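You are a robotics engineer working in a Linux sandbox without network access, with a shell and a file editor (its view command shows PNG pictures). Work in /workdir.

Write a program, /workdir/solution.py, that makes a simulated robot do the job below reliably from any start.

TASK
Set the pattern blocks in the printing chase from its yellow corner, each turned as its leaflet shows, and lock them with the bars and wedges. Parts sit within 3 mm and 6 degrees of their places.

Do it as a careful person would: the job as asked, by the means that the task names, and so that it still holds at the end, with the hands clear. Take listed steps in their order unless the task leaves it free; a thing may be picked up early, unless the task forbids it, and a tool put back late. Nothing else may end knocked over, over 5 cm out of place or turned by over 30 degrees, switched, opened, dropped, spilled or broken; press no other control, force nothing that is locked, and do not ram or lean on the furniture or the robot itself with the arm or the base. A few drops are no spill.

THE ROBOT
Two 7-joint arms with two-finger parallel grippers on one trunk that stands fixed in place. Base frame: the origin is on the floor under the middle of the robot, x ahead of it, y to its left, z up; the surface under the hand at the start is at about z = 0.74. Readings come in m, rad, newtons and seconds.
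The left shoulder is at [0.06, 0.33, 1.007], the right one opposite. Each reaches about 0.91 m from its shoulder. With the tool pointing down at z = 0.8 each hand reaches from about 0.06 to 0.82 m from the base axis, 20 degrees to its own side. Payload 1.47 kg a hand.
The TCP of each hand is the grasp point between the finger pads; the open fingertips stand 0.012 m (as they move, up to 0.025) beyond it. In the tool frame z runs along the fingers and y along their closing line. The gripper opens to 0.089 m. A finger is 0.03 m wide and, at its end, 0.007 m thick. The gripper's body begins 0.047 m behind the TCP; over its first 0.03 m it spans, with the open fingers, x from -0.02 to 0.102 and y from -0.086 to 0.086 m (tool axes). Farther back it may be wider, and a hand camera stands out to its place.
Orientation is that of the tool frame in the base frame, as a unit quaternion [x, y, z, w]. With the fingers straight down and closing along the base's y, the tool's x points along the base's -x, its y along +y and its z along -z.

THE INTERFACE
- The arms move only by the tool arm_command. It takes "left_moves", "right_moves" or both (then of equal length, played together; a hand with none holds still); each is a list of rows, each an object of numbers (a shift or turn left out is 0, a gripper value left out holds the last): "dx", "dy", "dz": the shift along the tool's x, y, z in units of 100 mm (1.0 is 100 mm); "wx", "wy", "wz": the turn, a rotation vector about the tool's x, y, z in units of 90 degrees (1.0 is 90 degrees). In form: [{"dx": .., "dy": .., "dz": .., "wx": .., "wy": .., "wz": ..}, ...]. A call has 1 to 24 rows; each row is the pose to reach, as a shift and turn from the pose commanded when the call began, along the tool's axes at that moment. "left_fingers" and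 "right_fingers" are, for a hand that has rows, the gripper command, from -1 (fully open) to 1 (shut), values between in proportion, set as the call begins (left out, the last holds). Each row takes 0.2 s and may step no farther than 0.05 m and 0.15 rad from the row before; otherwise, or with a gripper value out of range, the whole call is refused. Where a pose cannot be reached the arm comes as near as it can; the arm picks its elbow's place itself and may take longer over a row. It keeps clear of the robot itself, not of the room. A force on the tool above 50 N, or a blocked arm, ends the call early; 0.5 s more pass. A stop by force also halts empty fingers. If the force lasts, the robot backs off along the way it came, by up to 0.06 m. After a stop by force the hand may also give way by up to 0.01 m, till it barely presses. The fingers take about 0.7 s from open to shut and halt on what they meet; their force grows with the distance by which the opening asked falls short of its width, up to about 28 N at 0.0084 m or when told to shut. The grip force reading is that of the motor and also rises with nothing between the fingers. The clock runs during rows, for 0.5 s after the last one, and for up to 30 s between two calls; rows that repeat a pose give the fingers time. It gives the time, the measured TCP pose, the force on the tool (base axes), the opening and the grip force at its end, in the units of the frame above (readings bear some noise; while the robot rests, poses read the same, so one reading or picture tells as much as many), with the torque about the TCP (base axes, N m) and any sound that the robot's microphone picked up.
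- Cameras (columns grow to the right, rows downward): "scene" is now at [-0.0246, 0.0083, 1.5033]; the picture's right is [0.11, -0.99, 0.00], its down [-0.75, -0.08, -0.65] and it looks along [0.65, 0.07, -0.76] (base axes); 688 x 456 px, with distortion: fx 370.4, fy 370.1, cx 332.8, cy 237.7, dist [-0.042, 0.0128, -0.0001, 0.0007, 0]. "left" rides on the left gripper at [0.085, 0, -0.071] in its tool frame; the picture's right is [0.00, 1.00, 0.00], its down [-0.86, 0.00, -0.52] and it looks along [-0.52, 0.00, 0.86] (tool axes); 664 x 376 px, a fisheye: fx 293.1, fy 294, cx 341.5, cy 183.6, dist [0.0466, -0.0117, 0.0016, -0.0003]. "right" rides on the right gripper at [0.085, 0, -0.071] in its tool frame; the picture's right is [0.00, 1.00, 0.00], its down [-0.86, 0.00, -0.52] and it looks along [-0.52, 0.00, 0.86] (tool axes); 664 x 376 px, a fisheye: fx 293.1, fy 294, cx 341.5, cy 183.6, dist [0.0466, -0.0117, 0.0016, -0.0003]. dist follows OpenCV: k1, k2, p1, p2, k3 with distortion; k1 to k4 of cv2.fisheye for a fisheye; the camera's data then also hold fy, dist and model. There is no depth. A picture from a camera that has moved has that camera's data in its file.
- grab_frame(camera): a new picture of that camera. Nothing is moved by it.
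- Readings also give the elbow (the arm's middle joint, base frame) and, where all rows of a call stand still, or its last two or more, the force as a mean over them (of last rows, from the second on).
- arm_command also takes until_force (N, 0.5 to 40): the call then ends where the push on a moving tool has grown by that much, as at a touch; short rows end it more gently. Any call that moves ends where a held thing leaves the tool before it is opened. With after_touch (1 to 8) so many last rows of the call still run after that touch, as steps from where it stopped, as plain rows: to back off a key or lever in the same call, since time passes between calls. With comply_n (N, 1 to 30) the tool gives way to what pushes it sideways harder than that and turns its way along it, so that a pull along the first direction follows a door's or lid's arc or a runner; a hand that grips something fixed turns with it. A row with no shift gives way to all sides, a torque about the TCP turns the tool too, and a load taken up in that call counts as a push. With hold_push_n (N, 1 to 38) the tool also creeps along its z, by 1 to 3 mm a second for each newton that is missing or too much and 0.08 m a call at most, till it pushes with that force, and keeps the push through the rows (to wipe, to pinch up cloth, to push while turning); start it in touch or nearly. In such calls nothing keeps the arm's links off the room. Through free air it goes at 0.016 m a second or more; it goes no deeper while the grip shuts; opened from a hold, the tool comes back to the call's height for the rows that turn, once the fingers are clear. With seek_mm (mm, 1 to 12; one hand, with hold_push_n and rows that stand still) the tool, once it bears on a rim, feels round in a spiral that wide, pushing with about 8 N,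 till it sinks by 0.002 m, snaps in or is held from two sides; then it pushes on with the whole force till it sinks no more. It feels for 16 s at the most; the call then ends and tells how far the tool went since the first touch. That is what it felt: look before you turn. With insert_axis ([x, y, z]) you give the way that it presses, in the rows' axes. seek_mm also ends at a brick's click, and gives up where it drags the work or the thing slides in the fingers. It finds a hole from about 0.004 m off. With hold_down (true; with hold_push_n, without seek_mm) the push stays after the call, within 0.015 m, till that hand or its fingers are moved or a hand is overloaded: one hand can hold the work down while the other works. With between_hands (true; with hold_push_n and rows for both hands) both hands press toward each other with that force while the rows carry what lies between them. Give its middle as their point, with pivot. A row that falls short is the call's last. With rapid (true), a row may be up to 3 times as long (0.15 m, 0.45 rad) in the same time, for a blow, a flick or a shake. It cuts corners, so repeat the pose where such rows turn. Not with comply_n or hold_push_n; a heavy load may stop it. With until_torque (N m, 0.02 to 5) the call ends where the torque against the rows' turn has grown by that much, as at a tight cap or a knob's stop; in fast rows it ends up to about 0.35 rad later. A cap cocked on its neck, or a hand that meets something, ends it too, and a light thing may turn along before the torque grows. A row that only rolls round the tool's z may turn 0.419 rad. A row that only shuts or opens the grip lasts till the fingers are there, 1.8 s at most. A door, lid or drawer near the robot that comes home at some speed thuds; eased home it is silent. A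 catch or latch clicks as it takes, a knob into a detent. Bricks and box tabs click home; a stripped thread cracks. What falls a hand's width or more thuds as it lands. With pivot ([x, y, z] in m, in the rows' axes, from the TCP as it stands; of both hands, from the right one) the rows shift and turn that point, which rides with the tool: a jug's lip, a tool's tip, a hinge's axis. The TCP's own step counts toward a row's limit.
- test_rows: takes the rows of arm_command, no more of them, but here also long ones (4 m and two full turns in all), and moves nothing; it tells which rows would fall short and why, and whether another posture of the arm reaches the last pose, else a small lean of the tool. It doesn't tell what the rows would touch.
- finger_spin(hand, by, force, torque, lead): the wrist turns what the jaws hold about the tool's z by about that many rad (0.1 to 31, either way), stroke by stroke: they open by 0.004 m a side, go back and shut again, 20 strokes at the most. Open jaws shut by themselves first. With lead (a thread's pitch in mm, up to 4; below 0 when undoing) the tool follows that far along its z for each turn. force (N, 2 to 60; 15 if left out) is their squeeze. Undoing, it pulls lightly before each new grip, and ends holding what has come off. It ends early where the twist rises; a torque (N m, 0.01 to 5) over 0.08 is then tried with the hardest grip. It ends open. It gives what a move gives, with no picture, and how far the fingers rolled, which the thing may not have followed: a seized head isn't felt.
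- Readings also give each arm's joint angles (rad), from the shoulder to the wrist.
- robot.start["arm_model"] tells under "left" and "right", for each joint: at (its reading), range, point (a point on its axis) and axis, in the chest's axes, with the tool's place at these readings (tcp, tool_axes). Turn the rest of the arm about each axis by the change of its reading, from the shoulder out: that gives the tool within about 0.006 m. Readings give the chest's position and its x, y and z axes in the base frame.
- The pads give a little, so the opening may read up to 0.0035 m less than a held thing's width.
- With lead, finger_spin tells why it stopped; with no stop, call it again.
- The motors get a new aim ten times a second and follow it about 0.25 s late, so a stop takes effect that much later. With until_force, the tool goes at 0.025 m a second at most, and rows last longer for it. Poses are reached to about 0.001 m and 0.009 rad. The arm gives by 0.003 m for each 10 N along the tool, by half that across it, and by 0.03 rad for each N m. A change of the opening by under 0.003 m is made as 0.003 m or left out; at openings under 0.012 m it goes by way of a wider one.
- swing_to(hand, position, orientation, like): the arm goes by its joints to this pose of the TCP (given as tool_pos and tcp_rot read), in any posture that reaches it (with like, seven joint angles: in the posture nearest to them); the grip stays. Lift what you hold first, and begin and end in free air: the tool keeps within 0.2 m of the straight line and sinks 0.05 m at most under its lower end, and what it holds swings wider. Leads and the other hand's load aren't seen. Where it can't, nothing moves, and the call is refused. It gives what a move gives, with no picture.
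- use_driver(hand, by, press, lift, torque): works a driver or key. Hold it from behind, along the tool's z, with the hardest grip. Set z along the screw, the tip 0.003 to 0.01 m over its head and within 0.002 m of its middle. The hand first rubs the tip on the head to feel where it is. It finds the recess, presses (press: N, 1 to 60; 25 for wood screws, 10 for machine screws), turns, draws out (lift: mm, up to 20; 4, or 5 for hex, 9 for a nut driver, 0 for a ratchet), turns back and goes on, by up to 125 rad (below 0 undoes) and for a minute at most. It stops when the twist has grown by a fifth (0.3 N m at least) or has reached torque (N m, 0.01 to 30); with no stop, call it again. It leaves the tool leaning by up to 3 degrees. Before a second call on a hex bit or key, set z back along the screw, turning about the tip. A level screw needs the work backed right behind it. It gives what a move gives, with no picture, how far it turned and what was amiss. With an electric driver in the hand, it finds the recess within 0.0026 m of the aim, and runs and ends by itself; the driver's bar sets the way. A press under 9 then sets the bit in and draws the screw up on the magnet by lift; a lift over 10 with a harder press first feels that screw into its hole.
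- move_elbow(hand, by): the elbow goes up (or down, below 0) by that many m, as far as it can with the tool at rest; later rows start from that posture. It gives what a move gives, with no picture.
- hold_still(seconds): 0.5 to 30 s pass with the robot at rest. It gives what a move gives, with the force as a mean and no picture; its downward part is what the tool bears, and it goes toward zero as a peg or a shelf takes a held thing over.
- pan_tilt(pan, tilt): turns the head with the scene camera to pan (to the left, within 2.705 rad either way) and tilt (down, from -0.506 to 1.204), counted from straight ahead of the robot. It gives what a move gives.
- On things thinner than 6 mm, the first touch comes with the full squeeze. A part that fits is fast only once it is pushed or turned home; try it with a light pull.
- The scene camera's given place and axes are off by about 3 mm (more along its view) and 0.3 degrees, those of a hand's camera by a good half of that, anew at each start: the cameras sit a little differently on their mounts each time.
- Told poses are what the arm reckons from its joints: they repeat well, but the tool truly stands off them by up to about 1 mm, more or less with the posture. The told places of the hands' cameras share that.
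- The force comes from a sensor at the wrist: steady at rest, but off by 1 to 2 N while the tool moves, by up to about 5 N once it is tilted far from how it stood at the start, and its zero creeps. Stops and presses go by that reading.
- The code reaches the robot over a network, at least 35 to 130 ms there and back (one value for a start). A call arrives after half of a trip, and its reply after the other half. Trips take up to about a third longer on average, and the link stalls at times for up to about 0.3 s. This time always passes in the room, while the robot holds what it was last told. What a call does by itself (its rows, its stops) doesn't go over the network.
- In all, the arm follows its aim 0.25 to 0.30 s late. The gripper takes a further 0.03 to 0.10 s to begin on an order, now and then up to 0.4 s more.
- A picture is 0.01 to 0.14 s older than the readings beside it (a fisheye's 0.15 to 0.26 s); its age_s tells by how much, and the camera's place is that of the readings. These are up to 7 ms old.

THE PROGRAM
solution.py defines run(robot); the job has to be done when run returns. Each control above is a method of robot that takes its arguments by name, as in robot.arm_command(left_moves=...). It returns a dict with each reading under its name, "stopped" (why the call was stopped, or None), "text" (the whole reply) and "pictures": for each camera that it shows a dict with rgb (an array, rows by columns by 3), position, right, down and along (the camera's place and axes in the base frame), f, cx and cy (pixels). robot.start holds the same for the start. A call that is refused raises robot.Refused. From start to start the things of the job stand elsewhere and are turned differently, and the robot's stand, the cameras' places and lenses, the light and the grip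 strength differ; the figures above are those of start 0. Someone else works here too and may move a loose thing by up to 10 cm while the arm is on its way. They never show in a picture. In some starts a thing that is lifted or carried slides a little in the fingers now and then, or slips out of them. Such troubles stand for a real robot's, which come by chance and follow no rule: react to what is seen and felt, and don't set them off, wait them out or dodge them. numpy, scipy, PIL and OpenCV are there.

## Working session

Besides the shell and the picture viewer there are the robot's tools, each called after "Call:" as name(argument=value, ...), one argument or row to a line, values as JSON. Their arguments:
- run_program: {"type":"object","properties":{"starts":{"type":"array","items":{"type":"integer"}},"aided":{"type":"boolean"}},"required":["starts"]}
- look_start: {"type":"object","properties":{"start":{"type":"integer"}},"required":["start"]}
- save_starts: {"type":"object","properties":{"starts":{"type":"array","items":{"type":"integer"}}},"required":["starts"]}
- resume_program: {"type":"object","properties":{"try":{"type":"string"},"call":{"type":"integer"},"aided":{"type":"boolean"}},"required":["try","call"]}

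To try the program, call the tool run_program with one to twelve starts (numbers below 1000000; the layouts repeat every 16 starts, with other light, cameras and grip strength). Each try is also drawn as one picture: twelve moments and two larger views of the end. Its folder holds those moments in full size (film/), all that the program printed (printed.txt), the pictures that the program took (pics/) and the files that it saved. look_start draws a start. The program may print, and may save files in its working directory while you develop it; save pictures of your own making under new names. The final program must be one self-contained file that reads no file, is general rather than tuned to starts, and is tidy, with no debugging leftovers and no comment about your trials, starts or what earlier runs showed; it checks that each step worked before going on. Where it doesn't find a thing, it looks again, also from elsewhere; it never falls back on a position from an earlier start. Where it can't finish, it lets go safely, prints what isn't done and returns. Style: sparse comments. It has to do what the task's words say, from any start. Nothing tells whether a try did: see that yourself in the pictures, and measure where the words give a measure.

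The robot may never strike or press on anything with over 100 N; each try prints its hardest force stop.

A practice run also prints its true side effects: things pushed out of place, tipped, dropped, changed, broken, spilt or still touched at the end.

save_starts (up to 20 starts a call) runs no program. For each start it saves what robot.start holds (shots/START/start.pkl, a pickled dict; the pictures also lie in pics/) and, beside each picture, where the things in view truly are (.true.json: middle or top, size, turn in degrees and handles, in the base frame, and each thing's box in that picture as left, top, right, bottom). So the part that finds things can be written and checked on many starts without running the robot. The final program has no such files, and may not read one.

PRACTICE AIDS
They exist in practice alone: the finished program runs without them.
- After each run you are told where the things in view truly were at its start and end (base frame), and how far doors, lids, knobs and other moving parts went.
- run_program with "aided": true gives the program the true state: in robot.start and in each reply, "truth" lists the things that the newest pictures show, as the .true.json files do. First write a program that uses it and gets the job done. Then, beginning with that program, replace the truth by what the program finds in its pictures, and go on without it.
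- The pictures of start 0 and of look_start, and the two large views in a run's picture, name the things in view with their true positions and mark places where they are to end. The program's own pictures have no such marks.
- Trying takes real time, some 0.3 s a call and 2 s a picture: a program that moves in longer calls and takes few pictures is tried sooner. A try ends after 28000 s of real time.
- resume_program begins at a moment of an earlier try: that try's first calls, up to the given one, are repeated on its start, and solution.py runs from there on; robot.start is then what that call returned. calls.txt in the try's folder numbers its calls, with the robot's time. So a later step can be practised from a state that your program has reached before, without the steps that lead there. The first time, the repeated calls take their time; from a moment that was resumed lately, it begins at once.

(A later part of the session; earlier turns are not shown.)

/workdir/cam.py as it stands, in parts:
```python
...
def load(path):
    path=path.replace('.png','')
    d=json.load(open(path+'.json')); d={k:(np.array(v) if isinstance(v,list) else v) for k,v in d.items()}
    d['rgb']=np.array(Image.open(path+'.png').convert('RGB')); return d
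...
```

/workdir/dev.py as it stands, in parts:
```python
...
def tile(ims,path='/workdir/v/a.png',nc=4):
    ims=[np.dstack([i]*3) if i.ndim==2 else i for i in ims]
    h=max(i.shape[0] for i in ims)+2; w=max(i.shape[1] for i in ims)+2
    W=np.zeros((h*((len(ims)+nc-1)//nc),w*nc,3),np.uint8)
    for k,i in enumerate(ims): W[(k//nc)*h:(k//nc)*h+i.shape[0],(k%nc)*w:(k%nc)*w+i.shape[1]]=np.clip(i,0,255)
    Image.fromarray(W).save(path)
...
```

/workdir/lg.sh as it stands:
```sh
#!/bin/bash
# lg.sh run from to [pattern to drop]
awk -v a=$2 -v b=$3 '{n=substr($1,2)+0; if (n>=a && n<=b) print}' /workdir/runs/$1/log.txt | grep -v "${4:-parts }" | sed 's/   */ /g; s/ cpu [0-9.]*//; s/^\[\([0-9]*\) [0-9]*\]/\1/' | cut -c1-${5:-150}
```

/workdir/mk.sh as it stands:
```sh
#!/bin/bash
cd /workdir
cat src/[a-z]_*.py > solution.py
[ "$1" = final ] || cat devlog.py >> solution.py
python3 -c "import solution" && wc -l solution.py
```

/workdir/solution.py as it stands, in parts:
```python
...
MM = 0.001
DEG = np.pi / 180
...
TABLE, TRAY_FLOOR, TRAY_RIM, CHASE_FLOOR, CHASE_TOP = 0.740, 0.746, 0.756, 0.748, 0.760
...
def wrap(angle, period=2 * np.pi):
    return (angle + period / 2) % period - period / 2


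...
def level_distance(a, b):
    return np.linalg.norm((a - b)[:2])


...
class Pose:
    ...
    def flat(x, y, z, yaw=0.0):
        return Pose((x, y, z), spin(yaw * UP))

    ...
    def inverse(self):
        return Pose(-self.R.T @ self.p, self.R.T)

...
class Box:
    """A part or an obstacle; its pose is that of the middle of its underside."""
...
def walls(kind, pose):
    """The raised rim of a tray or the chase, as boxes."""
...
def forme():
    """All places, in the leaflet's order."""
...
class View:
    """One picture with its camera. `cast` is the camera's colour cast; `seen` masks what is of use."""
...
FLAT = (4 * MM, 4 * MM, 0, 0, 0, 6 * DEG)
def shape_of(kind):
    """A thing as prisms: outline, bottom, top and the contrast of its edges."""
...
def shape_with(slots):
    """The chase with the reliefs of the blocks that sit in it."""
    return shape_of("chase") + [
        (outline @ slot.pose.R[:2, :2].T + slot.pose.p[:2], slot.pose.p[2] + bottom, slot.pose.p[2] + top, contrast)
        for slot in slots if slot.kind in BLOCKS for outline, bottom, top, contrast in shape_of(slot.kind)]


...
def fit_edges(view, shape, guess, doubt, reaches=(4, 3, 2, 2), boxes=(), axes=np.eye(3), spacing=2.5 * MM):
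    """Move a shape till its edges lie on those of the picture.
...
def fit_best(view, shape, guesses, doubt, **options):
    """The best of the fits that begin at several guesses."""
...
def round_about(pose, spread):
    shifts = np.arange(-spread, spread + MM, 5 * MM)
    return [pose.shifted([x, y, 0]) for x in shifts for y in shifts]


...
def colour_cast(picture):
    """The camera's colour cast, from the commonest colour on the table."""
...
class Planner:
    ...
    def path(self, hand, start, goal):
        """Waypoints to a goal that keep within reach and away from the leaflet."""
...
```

Call:
run_program(
  starts=[72,77,78,81],
  aided=true,
)

```text
start 72: the program ran to its end; ended at 934 s after 535 calls; force stops 0; side effects: none; picture: runs/021_start72/film.png
truly, at the start (base frame, m): printing chase middle [0.643, 0.061, 0.75], turned 175.0 degrees; leaf block middle [0.652, 0.25, 0.76], turned -176.0 degrees; point block middle [0.631, -0.191, 0.76], turned 93.0 degrees; point block middle [0.579, -0.196, 0.76], turned 3.0 degrees; leaf block middle [0.646, 0.306, 0.76], turned -2.0 degrees; point block middle [0.652, -0.13, 0.76], turned 176.0 degrees; ring block middle [0.652, 0.382, 0.76], turned 176.0 degrees; ring block middle [0.579, 0.316, 0.76], turned 95.0 degrees; point block middle [0.579, -0.262, 0.76], turned -176.0 degrees; point block middle [0.725, 0.25, 0.76], turned -92.0 degrees; ring block middle [0.725, -0.13, 0.76], turned -90.0 degrees; ring block middle [0.652, -0.262, 0.76], turned 178.0 degrees; point block middle [0.725, 0.316, 0.76], turned 91.0 degrees; leaf block middle [0.579, 0.382, 0.76], turned -2.0 degrees; point block middle [0.579, 0.25, 0.76], turned 86.0 degrees; point block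 middle [0.718, -0.185, 0.76], turned 75.0 degrees
truly, at the end (base frame, m): printing chase middle [0.643, 0.061, 0.75], turned 175.0 degrees; leaf block middle [0.603, -0.009, 0.762], turned 175.0 degrees; point block middle [0.684, 0.091, 0.762], turned 85.0 degrees; point block middle [0.713, 0.016, 0.762], turned -5.0 degrees; leaf block middle [0.72, 0.088, 0.762], turned -5.0 degrees; point block middle [0.717, 0.052, 0.762], turned -95.0 degrees; ring block middle [0.681, 0.056, 0.762], turned -5.0 degrees; ring block middle [0.642, 0.023, 0.762], turned 175.0 degrees; point block middle [0.674, -0.016, 0.762], turned 175.0 degrees; point block middle [0.638, -0.013, 0.762], turned -95.0 degrees; ring block middle [0.645, 0.059, 0.762], turned 85.0 degrees; ring block middle [0.678, 0.02, 0.762], turned -95.0 degrees; point block middle [0.609, 0.062, 0.762], turned 175.0 degrees; leaf block middle [0.613, 0.098, 0.762], turned 85.0 degrees; point block middle [0.606, 0.027, 0.762], turned 85.0 degrees; point block middle [0.649, 0.095, 0.762], turned -5.0 degrees
[41 81] !! Trouble in take a point does not lie as it did
[220 390] !! Trouble in move the left hand was stopped on its way
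[220 390] !! Trouble in put a part slipped out of the fingers
[532 925] FAULTS []
[534 934] END real 1600

start 77: the program ran to its end; ended at 864 s after 490 calls; force stops 0; side effects: none; picture: runs/021_start77/film.png
truly, at the start (base frame, m): printing chase middle [0.593, 0.053, 0.75], turned 87.0 degrees; leaf block middle [0.652, 0.25, 0.76], turned -176.0 degrees; point block middle [0.65, -0.205, 0.76], turned -92.0 degrees; point block middle [0.577, -0.202, 0.76], turned 1.0 degrees; leaf block middle [0.652, 0.316, 0.76], turned -175.0 degrees; point block middle [0.653, -0.139, 0.76], turned 173.0 degrees; ring block middle [0.652, 0.382, 0.76], turned 176.0 degrees; ring block middle [0.579, 0.316, 0.76], turned 95.0 degrees; point block middle [0.575, -0.268, 0.76], turned -178.0 degrees; point block middle [0.725, 0.25, 0.76], turned -92.0 degrees; ring block middle [0.725, -0.142, 0.76], turned -92.0 degrees; ring block middle [0.647, -0.271, 0.76], turned 175.0 degrees; point block middle [0.729, 0.329, 0.76], turned 26.0 degrees; leaf block middle [0.579, 0.382, 0.76], turned -2.0 degrees; point block middle [0.579, 0.25, 0.76], turned 86.0 degrees; point block middle [0.725, -0.218, 0.76], turned 95.0 degrees
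truly, at the end (base frame, m): printing chase middle [0.593, 0.053, 0.75], turned 87.0 degrees; leaf block middle [0.628, 0.085, 0.762], turned -3.0 degrees; point block middle [0.626, 0.049, 0.762], turned -93.0 degrees; point block middle [0.592, 0.087, 0.762], turned 87.0 degrees; leaf block middle [0.623, -0.022, 0.762], turned -93.0 degrees; point block middle [0.517, 0.018, 0.762], turned 87.0 degrees; ring block middle [0.59, 0.051, 0.762], turned -3.0 degrees; ring block middle [0.554, 0.053, 0.762], turned 87.0 degrees; point block middle [0.518, 0.054, 0.762], turned 177.0 degrees; point block middle [0.551, -0.019, 0.762], turned -93.0 degrees; ring block middle [0.589, 0.015, 0.762], turned -93.0 degrees; ring block middle [0.553, 0.017, 0.762], turned 177.0 degrees; point block middle [0.625, 0.013, 0.762], turned -3.0 degrees; leaf block middle [0.52, 0.09, 0.762], turned 87.0 degrees; point block middle [0.556, 0.089, 0.762], turned -3.0 degrees; point block middle [0.587, -0.021, 0.762], turned 177.0 degrees
[487 856] FAULTS []
[489 864] END real 1482

start 78: the program ran to its end; ended at 886 s after 513 calls; force stops 0; side effects: none; picture: runs/021_start78/film.png
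truly, at the start (base frame, m): printing chase middle [0.601, 0.071, 0.75], turned -92.0 degrees; leaf block middle [0.652, 0.25, 0.76], turned -176.0 degrees; point block middle [0.652, -0.196, 0.76], turned -89.0 degrees; point block middle [0.579, -0.196, 0.76], turned 3.0 degrees; leaf block middle [0.652, 0.316, 0.76], turned -175.0 degrees; point block middle [0.652, -0.13, 0.76], turned 176.0 degrees; ring block middle [0.652, 0.382, 0.76], turned 176.0 degrees; ring block middle [0.579, 0.316, 0.76], turned 95.0 degrees; point block middle [0.589, -0.262, 0.76], turned 175.0 degrees; point block middle [0.725, 0.25, 0.76], turned -92.0 degrees; ring block middle [0.725, -0.13, 0.76], turned -90.0 degrees; ring block middle [0.652, -0.262, 0.76], turned 178.0 degrees; point block middle [0.725, 0.316, 0.76], turned 91.0 degrees; leaf block middle [0.579, 0.382, 0.76], turned -2.0 degrees; point block middle [0.579, 0.25, 0.76], turned 86.0 degrees; point block middle [0.714, -0.197, 0.76], turned 15.0 degrees
truly, at the end (base frame, m): printing chase middle [0.601, 0.071, 0.75], turned -92.0 degrees; leaf block middle [0.674, 0.035, 0.762], turned -92.0 degrees; point block middle [0.602, 0.037, 0.762], turned -92.0 degrees; point block middle [0.605, 0.145, 0.762], turned -2.0 degrees; leaf block middle [0.569, 0.146, 0.762], turned 88.0 degrees; point block middle [0.641, 0.144, 0.762], turned 88.0 degrees; ring block middle [0.64, 0.108, 0.762], turned -2.0 degrees; ring block middle [0.604, 0.109, 0.762], turned 88.0 degrees; point block middle [0.638, 0.036, 0.762], turned 178.0 degrees; point block middle [0.676, 0.107, 0.762], turned -92.0 degrees; ring block middle [0.603, 0.073, 0.762], turned 178.0 degrees; ring block middle [0.639, 0.072, 0.762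], turned -92.0 degrees; point block middle [0.568, 0.11, 0.762], turned 178.0 degrees; leaf block middle [0.677, 0.143, 0.762], turned -2.0 degrees; point block middle [0.675, 0.071, 0.762], turned -2.0 degrees; point block middle [0.567, 0.074, 0.762], turned 88.0 degrees
[147 259] !! Trouble in take a ring does not lie as it did
[510 879] FAULTS []
[512 886] END real 1522

start 81: the program ran to its end; ended at 1040 s after 568 calls; force stops 0; side effects: none; picture: runs/021_start81/film.png
truly, at the start (base frame, m): printing chase middle [0.604, 0.065, 0.75], turned 166.0 degrees; leaf block middle [0.652, 0.25, 0.76], turned -176.0 degrees; point block middle [0.646, -0.182, 0.76], turned 3.0 degrees; point block middle [0.579, -0.196, 0.76], turned 3.0 degrees; leaf block middle [0.652, 0.316, 0.76], turned -175.0 degrees; point block middle [0.652, -0.13, 0.76], turned 176.0 degrees; ring block middle [0.652, 0.382, 0.76], turned 176.0 degrees; ring block middle [0.579, 0.316, 0.76], turned 95.0 degrees; point block middle [0.579, -0.262, 0.76], turned -176.0 degrees; point block middle [0.725, 0.25, 0.76], turned -92.0 degrees; ring block middle [0.725, -0.13, 0.76], turned -90.0 degrees; ring block middle [0.652, -0.262, 0.76], turned 178.0 degrees; point block middle [0.725, 0.316, 0.76], turned 91.0 degrees; leaf block middle [0.591, 0.487, 0.754], turned 71.0 degrees; point block middle [0.579, 0.25, 0.76], turned 86.0 degrees; point block middle [0.742, -0.212, 0.76], turned 111.0 degrees
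truly, at the end (base frame, m): printing chase middle [0.604, 0.065, 0.75], turned 166.0 degrees; leaf block middle [0.553, 0.002, 0.762], turned 166.0 degrees; point block middle [0.675, 0.045, 0.762], turned -104.0 degrees; point block middle [0.666, 0.01, 0.762], turned -14.0 degrees; leaf block middle [0.579, 0.106, 0.762], turned 76.0 degrees; point block middle [0.57, 0.072, 0.762], turned 166.0 degrees; ring block middle [0.64, 0.054, 0.762], turned -14.0 degrees; ring block middle [0.596, 0.028, 0.762], turned 166.0 degrees; point block middle [0.622, -0.016, 0.762], turned 166.0 degrees; point block middle [0.587, -0.007, 0.762], turned -104.0 degrees; ring block middle [0.605, 0.063, 0.762], turned 76.0 degrees; ring block middle [0.631, 0.019, 0.762], turned -104.0 degrees; point block middle [0.649, 0.089, 0.762], turned 76.0 degrees; leaf block middle [0.684, 0.08, 0.762], turned -14.0 degrees; point block middle [0.561, 0.037, 0.762], turned 76.0 degrees; point block middle [0.614, 0.098, 0.762], turned -14.0 degrees
[117 220] !! Trouble in grasp the fingers met something beside a ring
[472 850] !! Trouble in move the left hand was stopped on its way
[472 850] !! Trouble in put a part slipped out of the fingers
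[565 1030] FAULTS []
[567 1040] END real 1760
```

```bash
cd /workdir && ./mk.sh final && md5sum solution.py final_020.py runs/020_start82/solution.py && ./lg.sh 021_start81 108 130 | head -20; python3 - <<'EOF'
from dev import *
ims=[]
for s,n in ((81,'377_left'),(81,'375_left'),(72,'321_left'),(77,'538_left'),(77,'547_left'),(78,'123_right')):
    f=glob.glob(f'runs/020_start{s}/pics/{n[:3]}_*.png')[0]
    im=np.array(Image.open(f).convert('RGB')); cv2.putText(im,f'{s}:{n}',(4,16),0,.55,(255,255,0),2); ims.append(im)
tile(ims,nc=2)
EOF
```

```text
2014 solution.py
9bbfdcec47f10378323280bea2b76d8e  solution.py
9bbfdcec47f10378323280bea2b76d8e  final_020.py
9bbfdcec47f10378323280bea2b76d8e  runs/020_start82/solution.py
111 chase True (603.7,65.6,739.8)y165.7 moved (-0.1,0.4,-0.4) fit (0.94,0.49)
111 forme -0.3,0.4,-0 -0.2,-0.1,0 -1.5,1.4,-0 -0.2,0.3,-0 0.3,0.1,1
111 PLAN ring block 2,2 right direct score 3.33 of 4 (724.5,-129.3,746.0)y-89.4 head 1 tilt 20
115 same (1.0,0.1,0.0) -0.7 true-est (-0.5,-0.8,0.0)
117 feel r g4 short 9.8 err (0.5,0.9,9.8) F (-0.3,0.3,0.1) op 44.4 STOP
117 !! Trouble in grasp the fingers met something beside a ring
117 RECOVER at (717.6,-128.3,798.0) None
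118 EXAMINE (724.4,-128.3,779.2)
127 search 1.12 ring (701.9,-148.0,760.0) up (0.00,0.00,1.00) true-est (-0.9,-1.0,0.0)
127 examined: missing [] fallen []
127 PLAN ring block 2,2 right direct score 3.39 of 4 (652.3,-260.0,746.0)y178.0 head -2 tilt 20
130 same (0.2,-1.5,0.0) 0.0 true-est (-0.4,-0.5,0.0)
```

View /workdir/v/a.png

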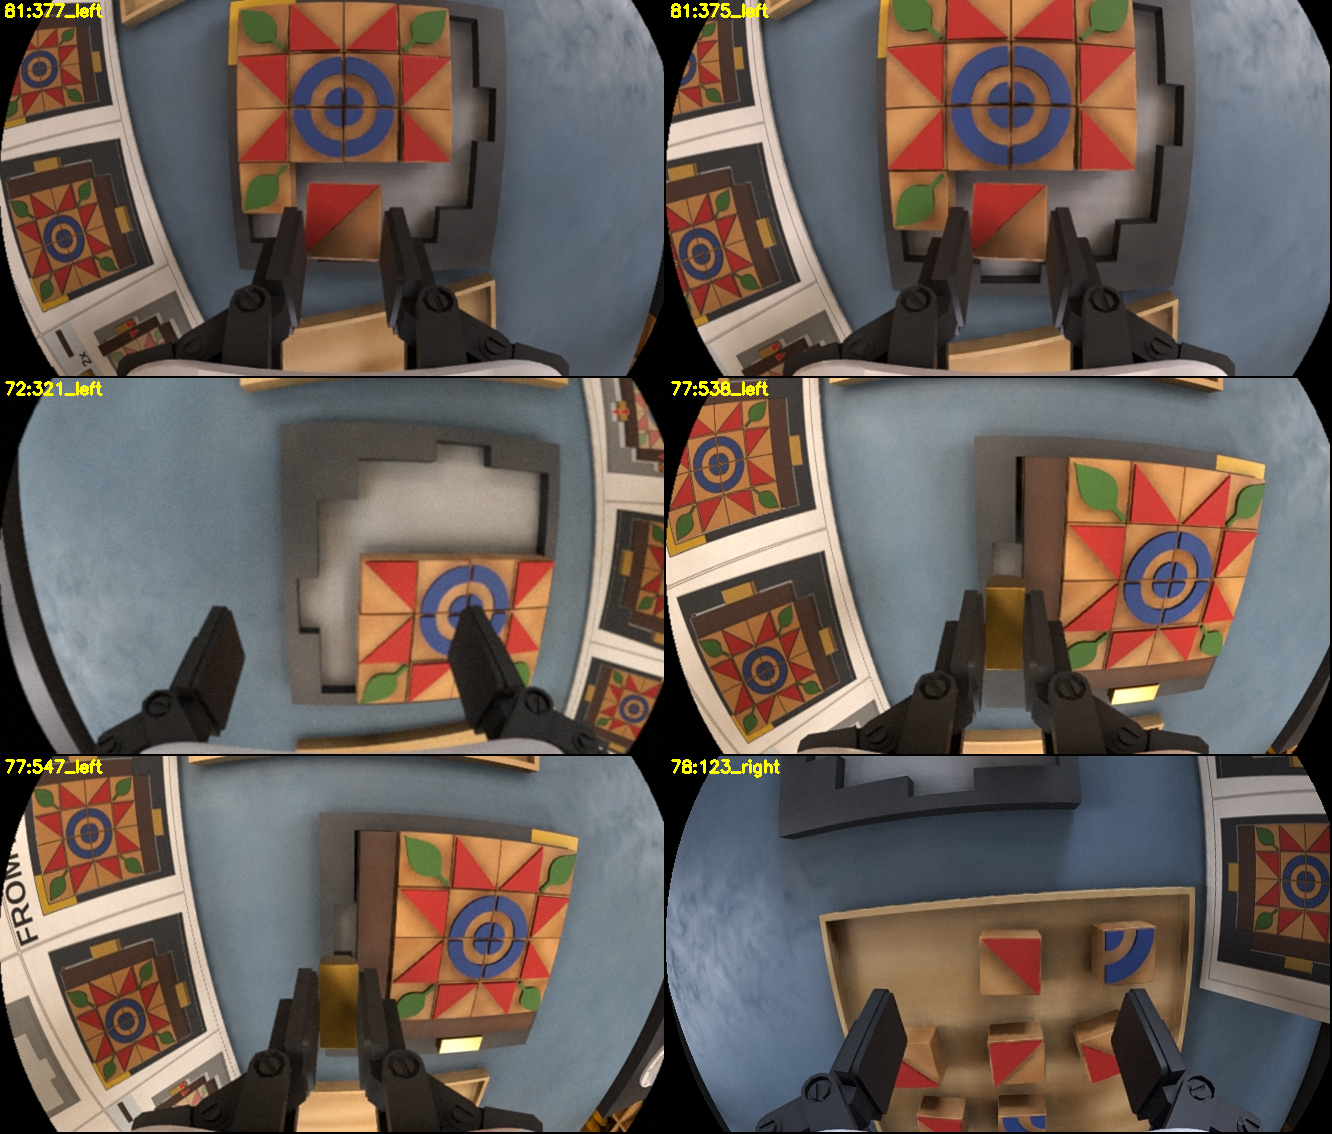

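```bash
cd /workdir && cat > t51.py <<'EOF'
from dev import *
import os
D={
71:"646 -31 -93|l 615 45 87,p 612 -27 87,p 720 -32 -3,l 610 -63 177,p 682 -66 177,r 648 -28 177,r 650 8 87,p 646 -64 -93,p 721 4 -93,r 686 6 -3,r 684 -30 -93,p 614 9 177,l 723 40 -3,p 651 44 -3,p 687 42 87",
72:"643 61 175|l 603 -9 175,p 606 27 85,p 713 16 -5,l 720 88 -5,p 674 -16 175,r 681 56 -5,r 642 23 175,p 717 52 -95,p 638 -13 -95,r 645 59 85,r 678 20 -95,p 684 91 85,l 613 98 85,p 609 62 175,p 649 95 -5",
73:"623 84 -88|l 699 53 -88,p 623 158 2,p 697 89 2,l 587 157 92,p 663 52 -178,r 624 122 92,r 660 124 2,p 627 50 -88,p 696 125 -88,r 661 88 -88,r 626 86 -178,p 588 121 -178,l 695 161 2,p 659 160 92,p 590 85 92",
74:"639 60 -97|l 721 125 -7,p 637 26 -97,p 713 53 -7,l 614 138 83,p 673 22 173,r 677 58 -97,r 681 93 -7,p 610 102 173,p 717 89 -97,r 645 98 83,r 641 62 173,p 650 133 -7,l 708 18 -97,p 685 129 83,p 605 66 83",
75:"625 59 -87|l 593 24 -177,p 624 134 3,p 699 65 3,l 588 132 93,p 629 26 -87,r 626 98 93,r 663 63 -87,p 665 27 -177,p 698 101 -87,r 662 99 3,r 627 62 -177,p 591 60 93,l 696 137 3,p 660 135 93,p 590 96 -177",
76:"645 125 3|l 674 201 3,p 678 129 3,p 570 124 93,l 680 93 -87,p 608 90 -87,r 606 125 -177,r 604 161 93,p 568 160 -177,p 676 165 -87,r 642 127 -87,r 640 163 3,p 638 199 93,l 567 195 93,p 602 197 3,p 644 91 -177",
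77:"593 53 87|l 520 90 87,p 626 49 -93,p 556 89 -3,l 628 85 -3,p 518 54 177,r 553 17 177,r 554 53 87,p 587 -21 177,p 551 -19 -93,r 589 15 -93,r 590 51 -3,p 625 13 -3,l 623 -23 -93,p 517 18 87,p 592 87 87",
78:"601 71 -92|l 566 38 178,p 602 37 -92,p 641 144 88,l 569 146 88,p 638 36 178,r 604 109 88,r 640 108 -2,p 568 110 178,p 676 107 -92,r 639 72 -92,r 603 73 178,p 567 74 88,l 677 143 -2,p 675 71 -2,p 605 145 -2",
79:"676 6 -98|l 653 84 82,p 643 13 82,p 688 79 -8,l 637 -23 172,p 709 -33 172,r 678 8 172,r 719 38 -8,p 673 -28 -98,p 755 33 -98,r 714 3 -98,r 683 44 82,p 648 49 172,l 760 69 -8,p 724 74 82,p 749 -2 -8",
80:"614 5 -179|l 582 -70 -179,p 654 -69 -179,p 689 -32 1,l 579 38 91,p 580 2 -179,r 652 3 1,r 616 3 91,p 688 4 -89,p 618 -69 -89,r 653 -33 -89,r 617 -33 -179,p 651 39 91,l 687 40 1,p 581 -34 91,p 615 39 1",
81:"604 65 166|l 553 2 166,p 614 98 -14,p 666 10 -14,l 579 106 76,p 675 45 -104,r 596 28 166,r 640 54 -14,p 622 -16 166,p 587 -7 -104,r 631 19 -104,r 605 63 76,p 649 89 76,l 684 80 -14,p 561 37 76,p 570 72 166",
82:"660 51 -178|l 625 83 92,p 664 -24 -88,p 735 14 2,l 628 -24 -178,p 700 -23 -178,r 663 12 -178,r 698 49 2,p 626 48 -178,p 734 50 -88,r 662 48 92,r 699 13 -88,p 697 85 92,l 733 86 2,p 627 12 92,p 661 84 2"}
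S=forme()
for s,d in D.items():
    c,bl=d.split('|'); x,y,a=map(float,c.split()); C=Pose.flat(x*MM,y*MM,TABLE,a*DEG); used=[]; E=[]
    for b in bl.split(','):
        k,x,y,a=b.split(); p=C.inverse()*Pose.flat(float(x)*MM,float(y)*MM,TABLE,float(a)*DEG)
        q=min(S,key=lambda q:level_distance(q.pose.p,p.p)); assert q.kind[0]==k and q not in used; used.append(q)
        E.append((level_distance(q.pose.p,p.p)/MM,abs(wrap(p.yaw-q.pose.yaw))/DEG))
    # the parts the truth leaves out, from the last hand pictures
    fs=sorted((f for f in glob.glob(f'runs/020_start{s}/pics/*.png') if 'scene' not in f),key=lambda f:int(os.path.basename(f).split('_')[0]))
    best={}
    for f in fs[-4:]:
        pic=load(f); v=View(pic,colour_cast(pic))
        ch,sup,vis=fit_best(v,shape_with(S),round_about(C,.005),(3*MM,3*MM,1.5*MM,0,0,2*DEG),reaches=(6,4,3,2,2))
        if sup<.55: continue
        for q in S:
            if q in used: continue
            boxes=walls('chase',ch)+[Box(o.kind,ch*o.pose) for o in S if o is not q]
            pose,su,vi=fit_edges(v,shape_of(q.kind),ch*q.pose,FLAT,boxes=boxes); r=ch.inverse()*pose
            if su*vi>best.get(q.name,(0,))[0]: best[q.name]=(su*vi,level_distance(r.p,q.pose.p)/MM,abs(wrap(r.yaw-q.pose.yaw))/DEG)
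    B=np.array(list(best.values()))
    print(s,'15 true blocks: max mm, deg',np.max(E,0).round(1),'| other',len(B),'by picture: max mm, deg',B[:,1:].max(0).round(1),'least support',B[:,0].min().round(2))
EOF
OMP_NUM_THREADS=1 python3 t51.py; md5sum solution.py
```

```text
71 15 true blocks: max mm, deg [1.4 0. ] | other 5 by picture: max mm, deg [1.2 0.4] least support 0.5
72 15 true blocks: max mm, deg [1.3 0. ] | other 5 by picture: max mm, deg [0.9 0.4] least support 0.52
73 15 true blocks: max mm, deg [1.5 0. ] | other 5 by picture: max mm, deg [0.9 2.2] least support 0.5
74 15 true blocks: max mm, deg [1.1 0. ] | other 5 by picture: max mm, deg [1.  1.5] least support 0.51
75 15 true blocks: max mm, deg [1.7 0. ] | other 5 by picture: max mm, deg [1.1 0.7] least support 0.54
76 15 true blocks: max mm, deg [1.6 0. ] | other 5 by picture: max mm, deg [0.8 1. ] least support 0.49
77 15 true blocks: max mm, deg [1.5 0. ] | other 5 by picture: max mm, deg [1.2 1.1] least support 0.52
78 15 true blocks: max mm, deg [0.8 0. ] | other 5 by picture: max mm, deg [1.1 0.3] least support 0.48
79 15 true blocks: max mm, deg [1.1 0. ] | other 5 by picture: max mm, deg [0.4 1.2] least support 0.46
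80 15 true blocks: max mm, deg [1.2 0. ] | other 5 by picture: max mm, deg [1.  0.4] least support 0.5
81 15 true blocks: max mm, deg [0.8 0. ] | other 5 by picture: max mm, deg [1.3 1.2] least support 0.47
82 15 true blocks: max mm, deg [1.9 0. ] | other 5 by picture: max mm, deg [0.9 0.6] least support 0.53
9bbfdcec47f10378323280bea2b76d8e  solution.py
```

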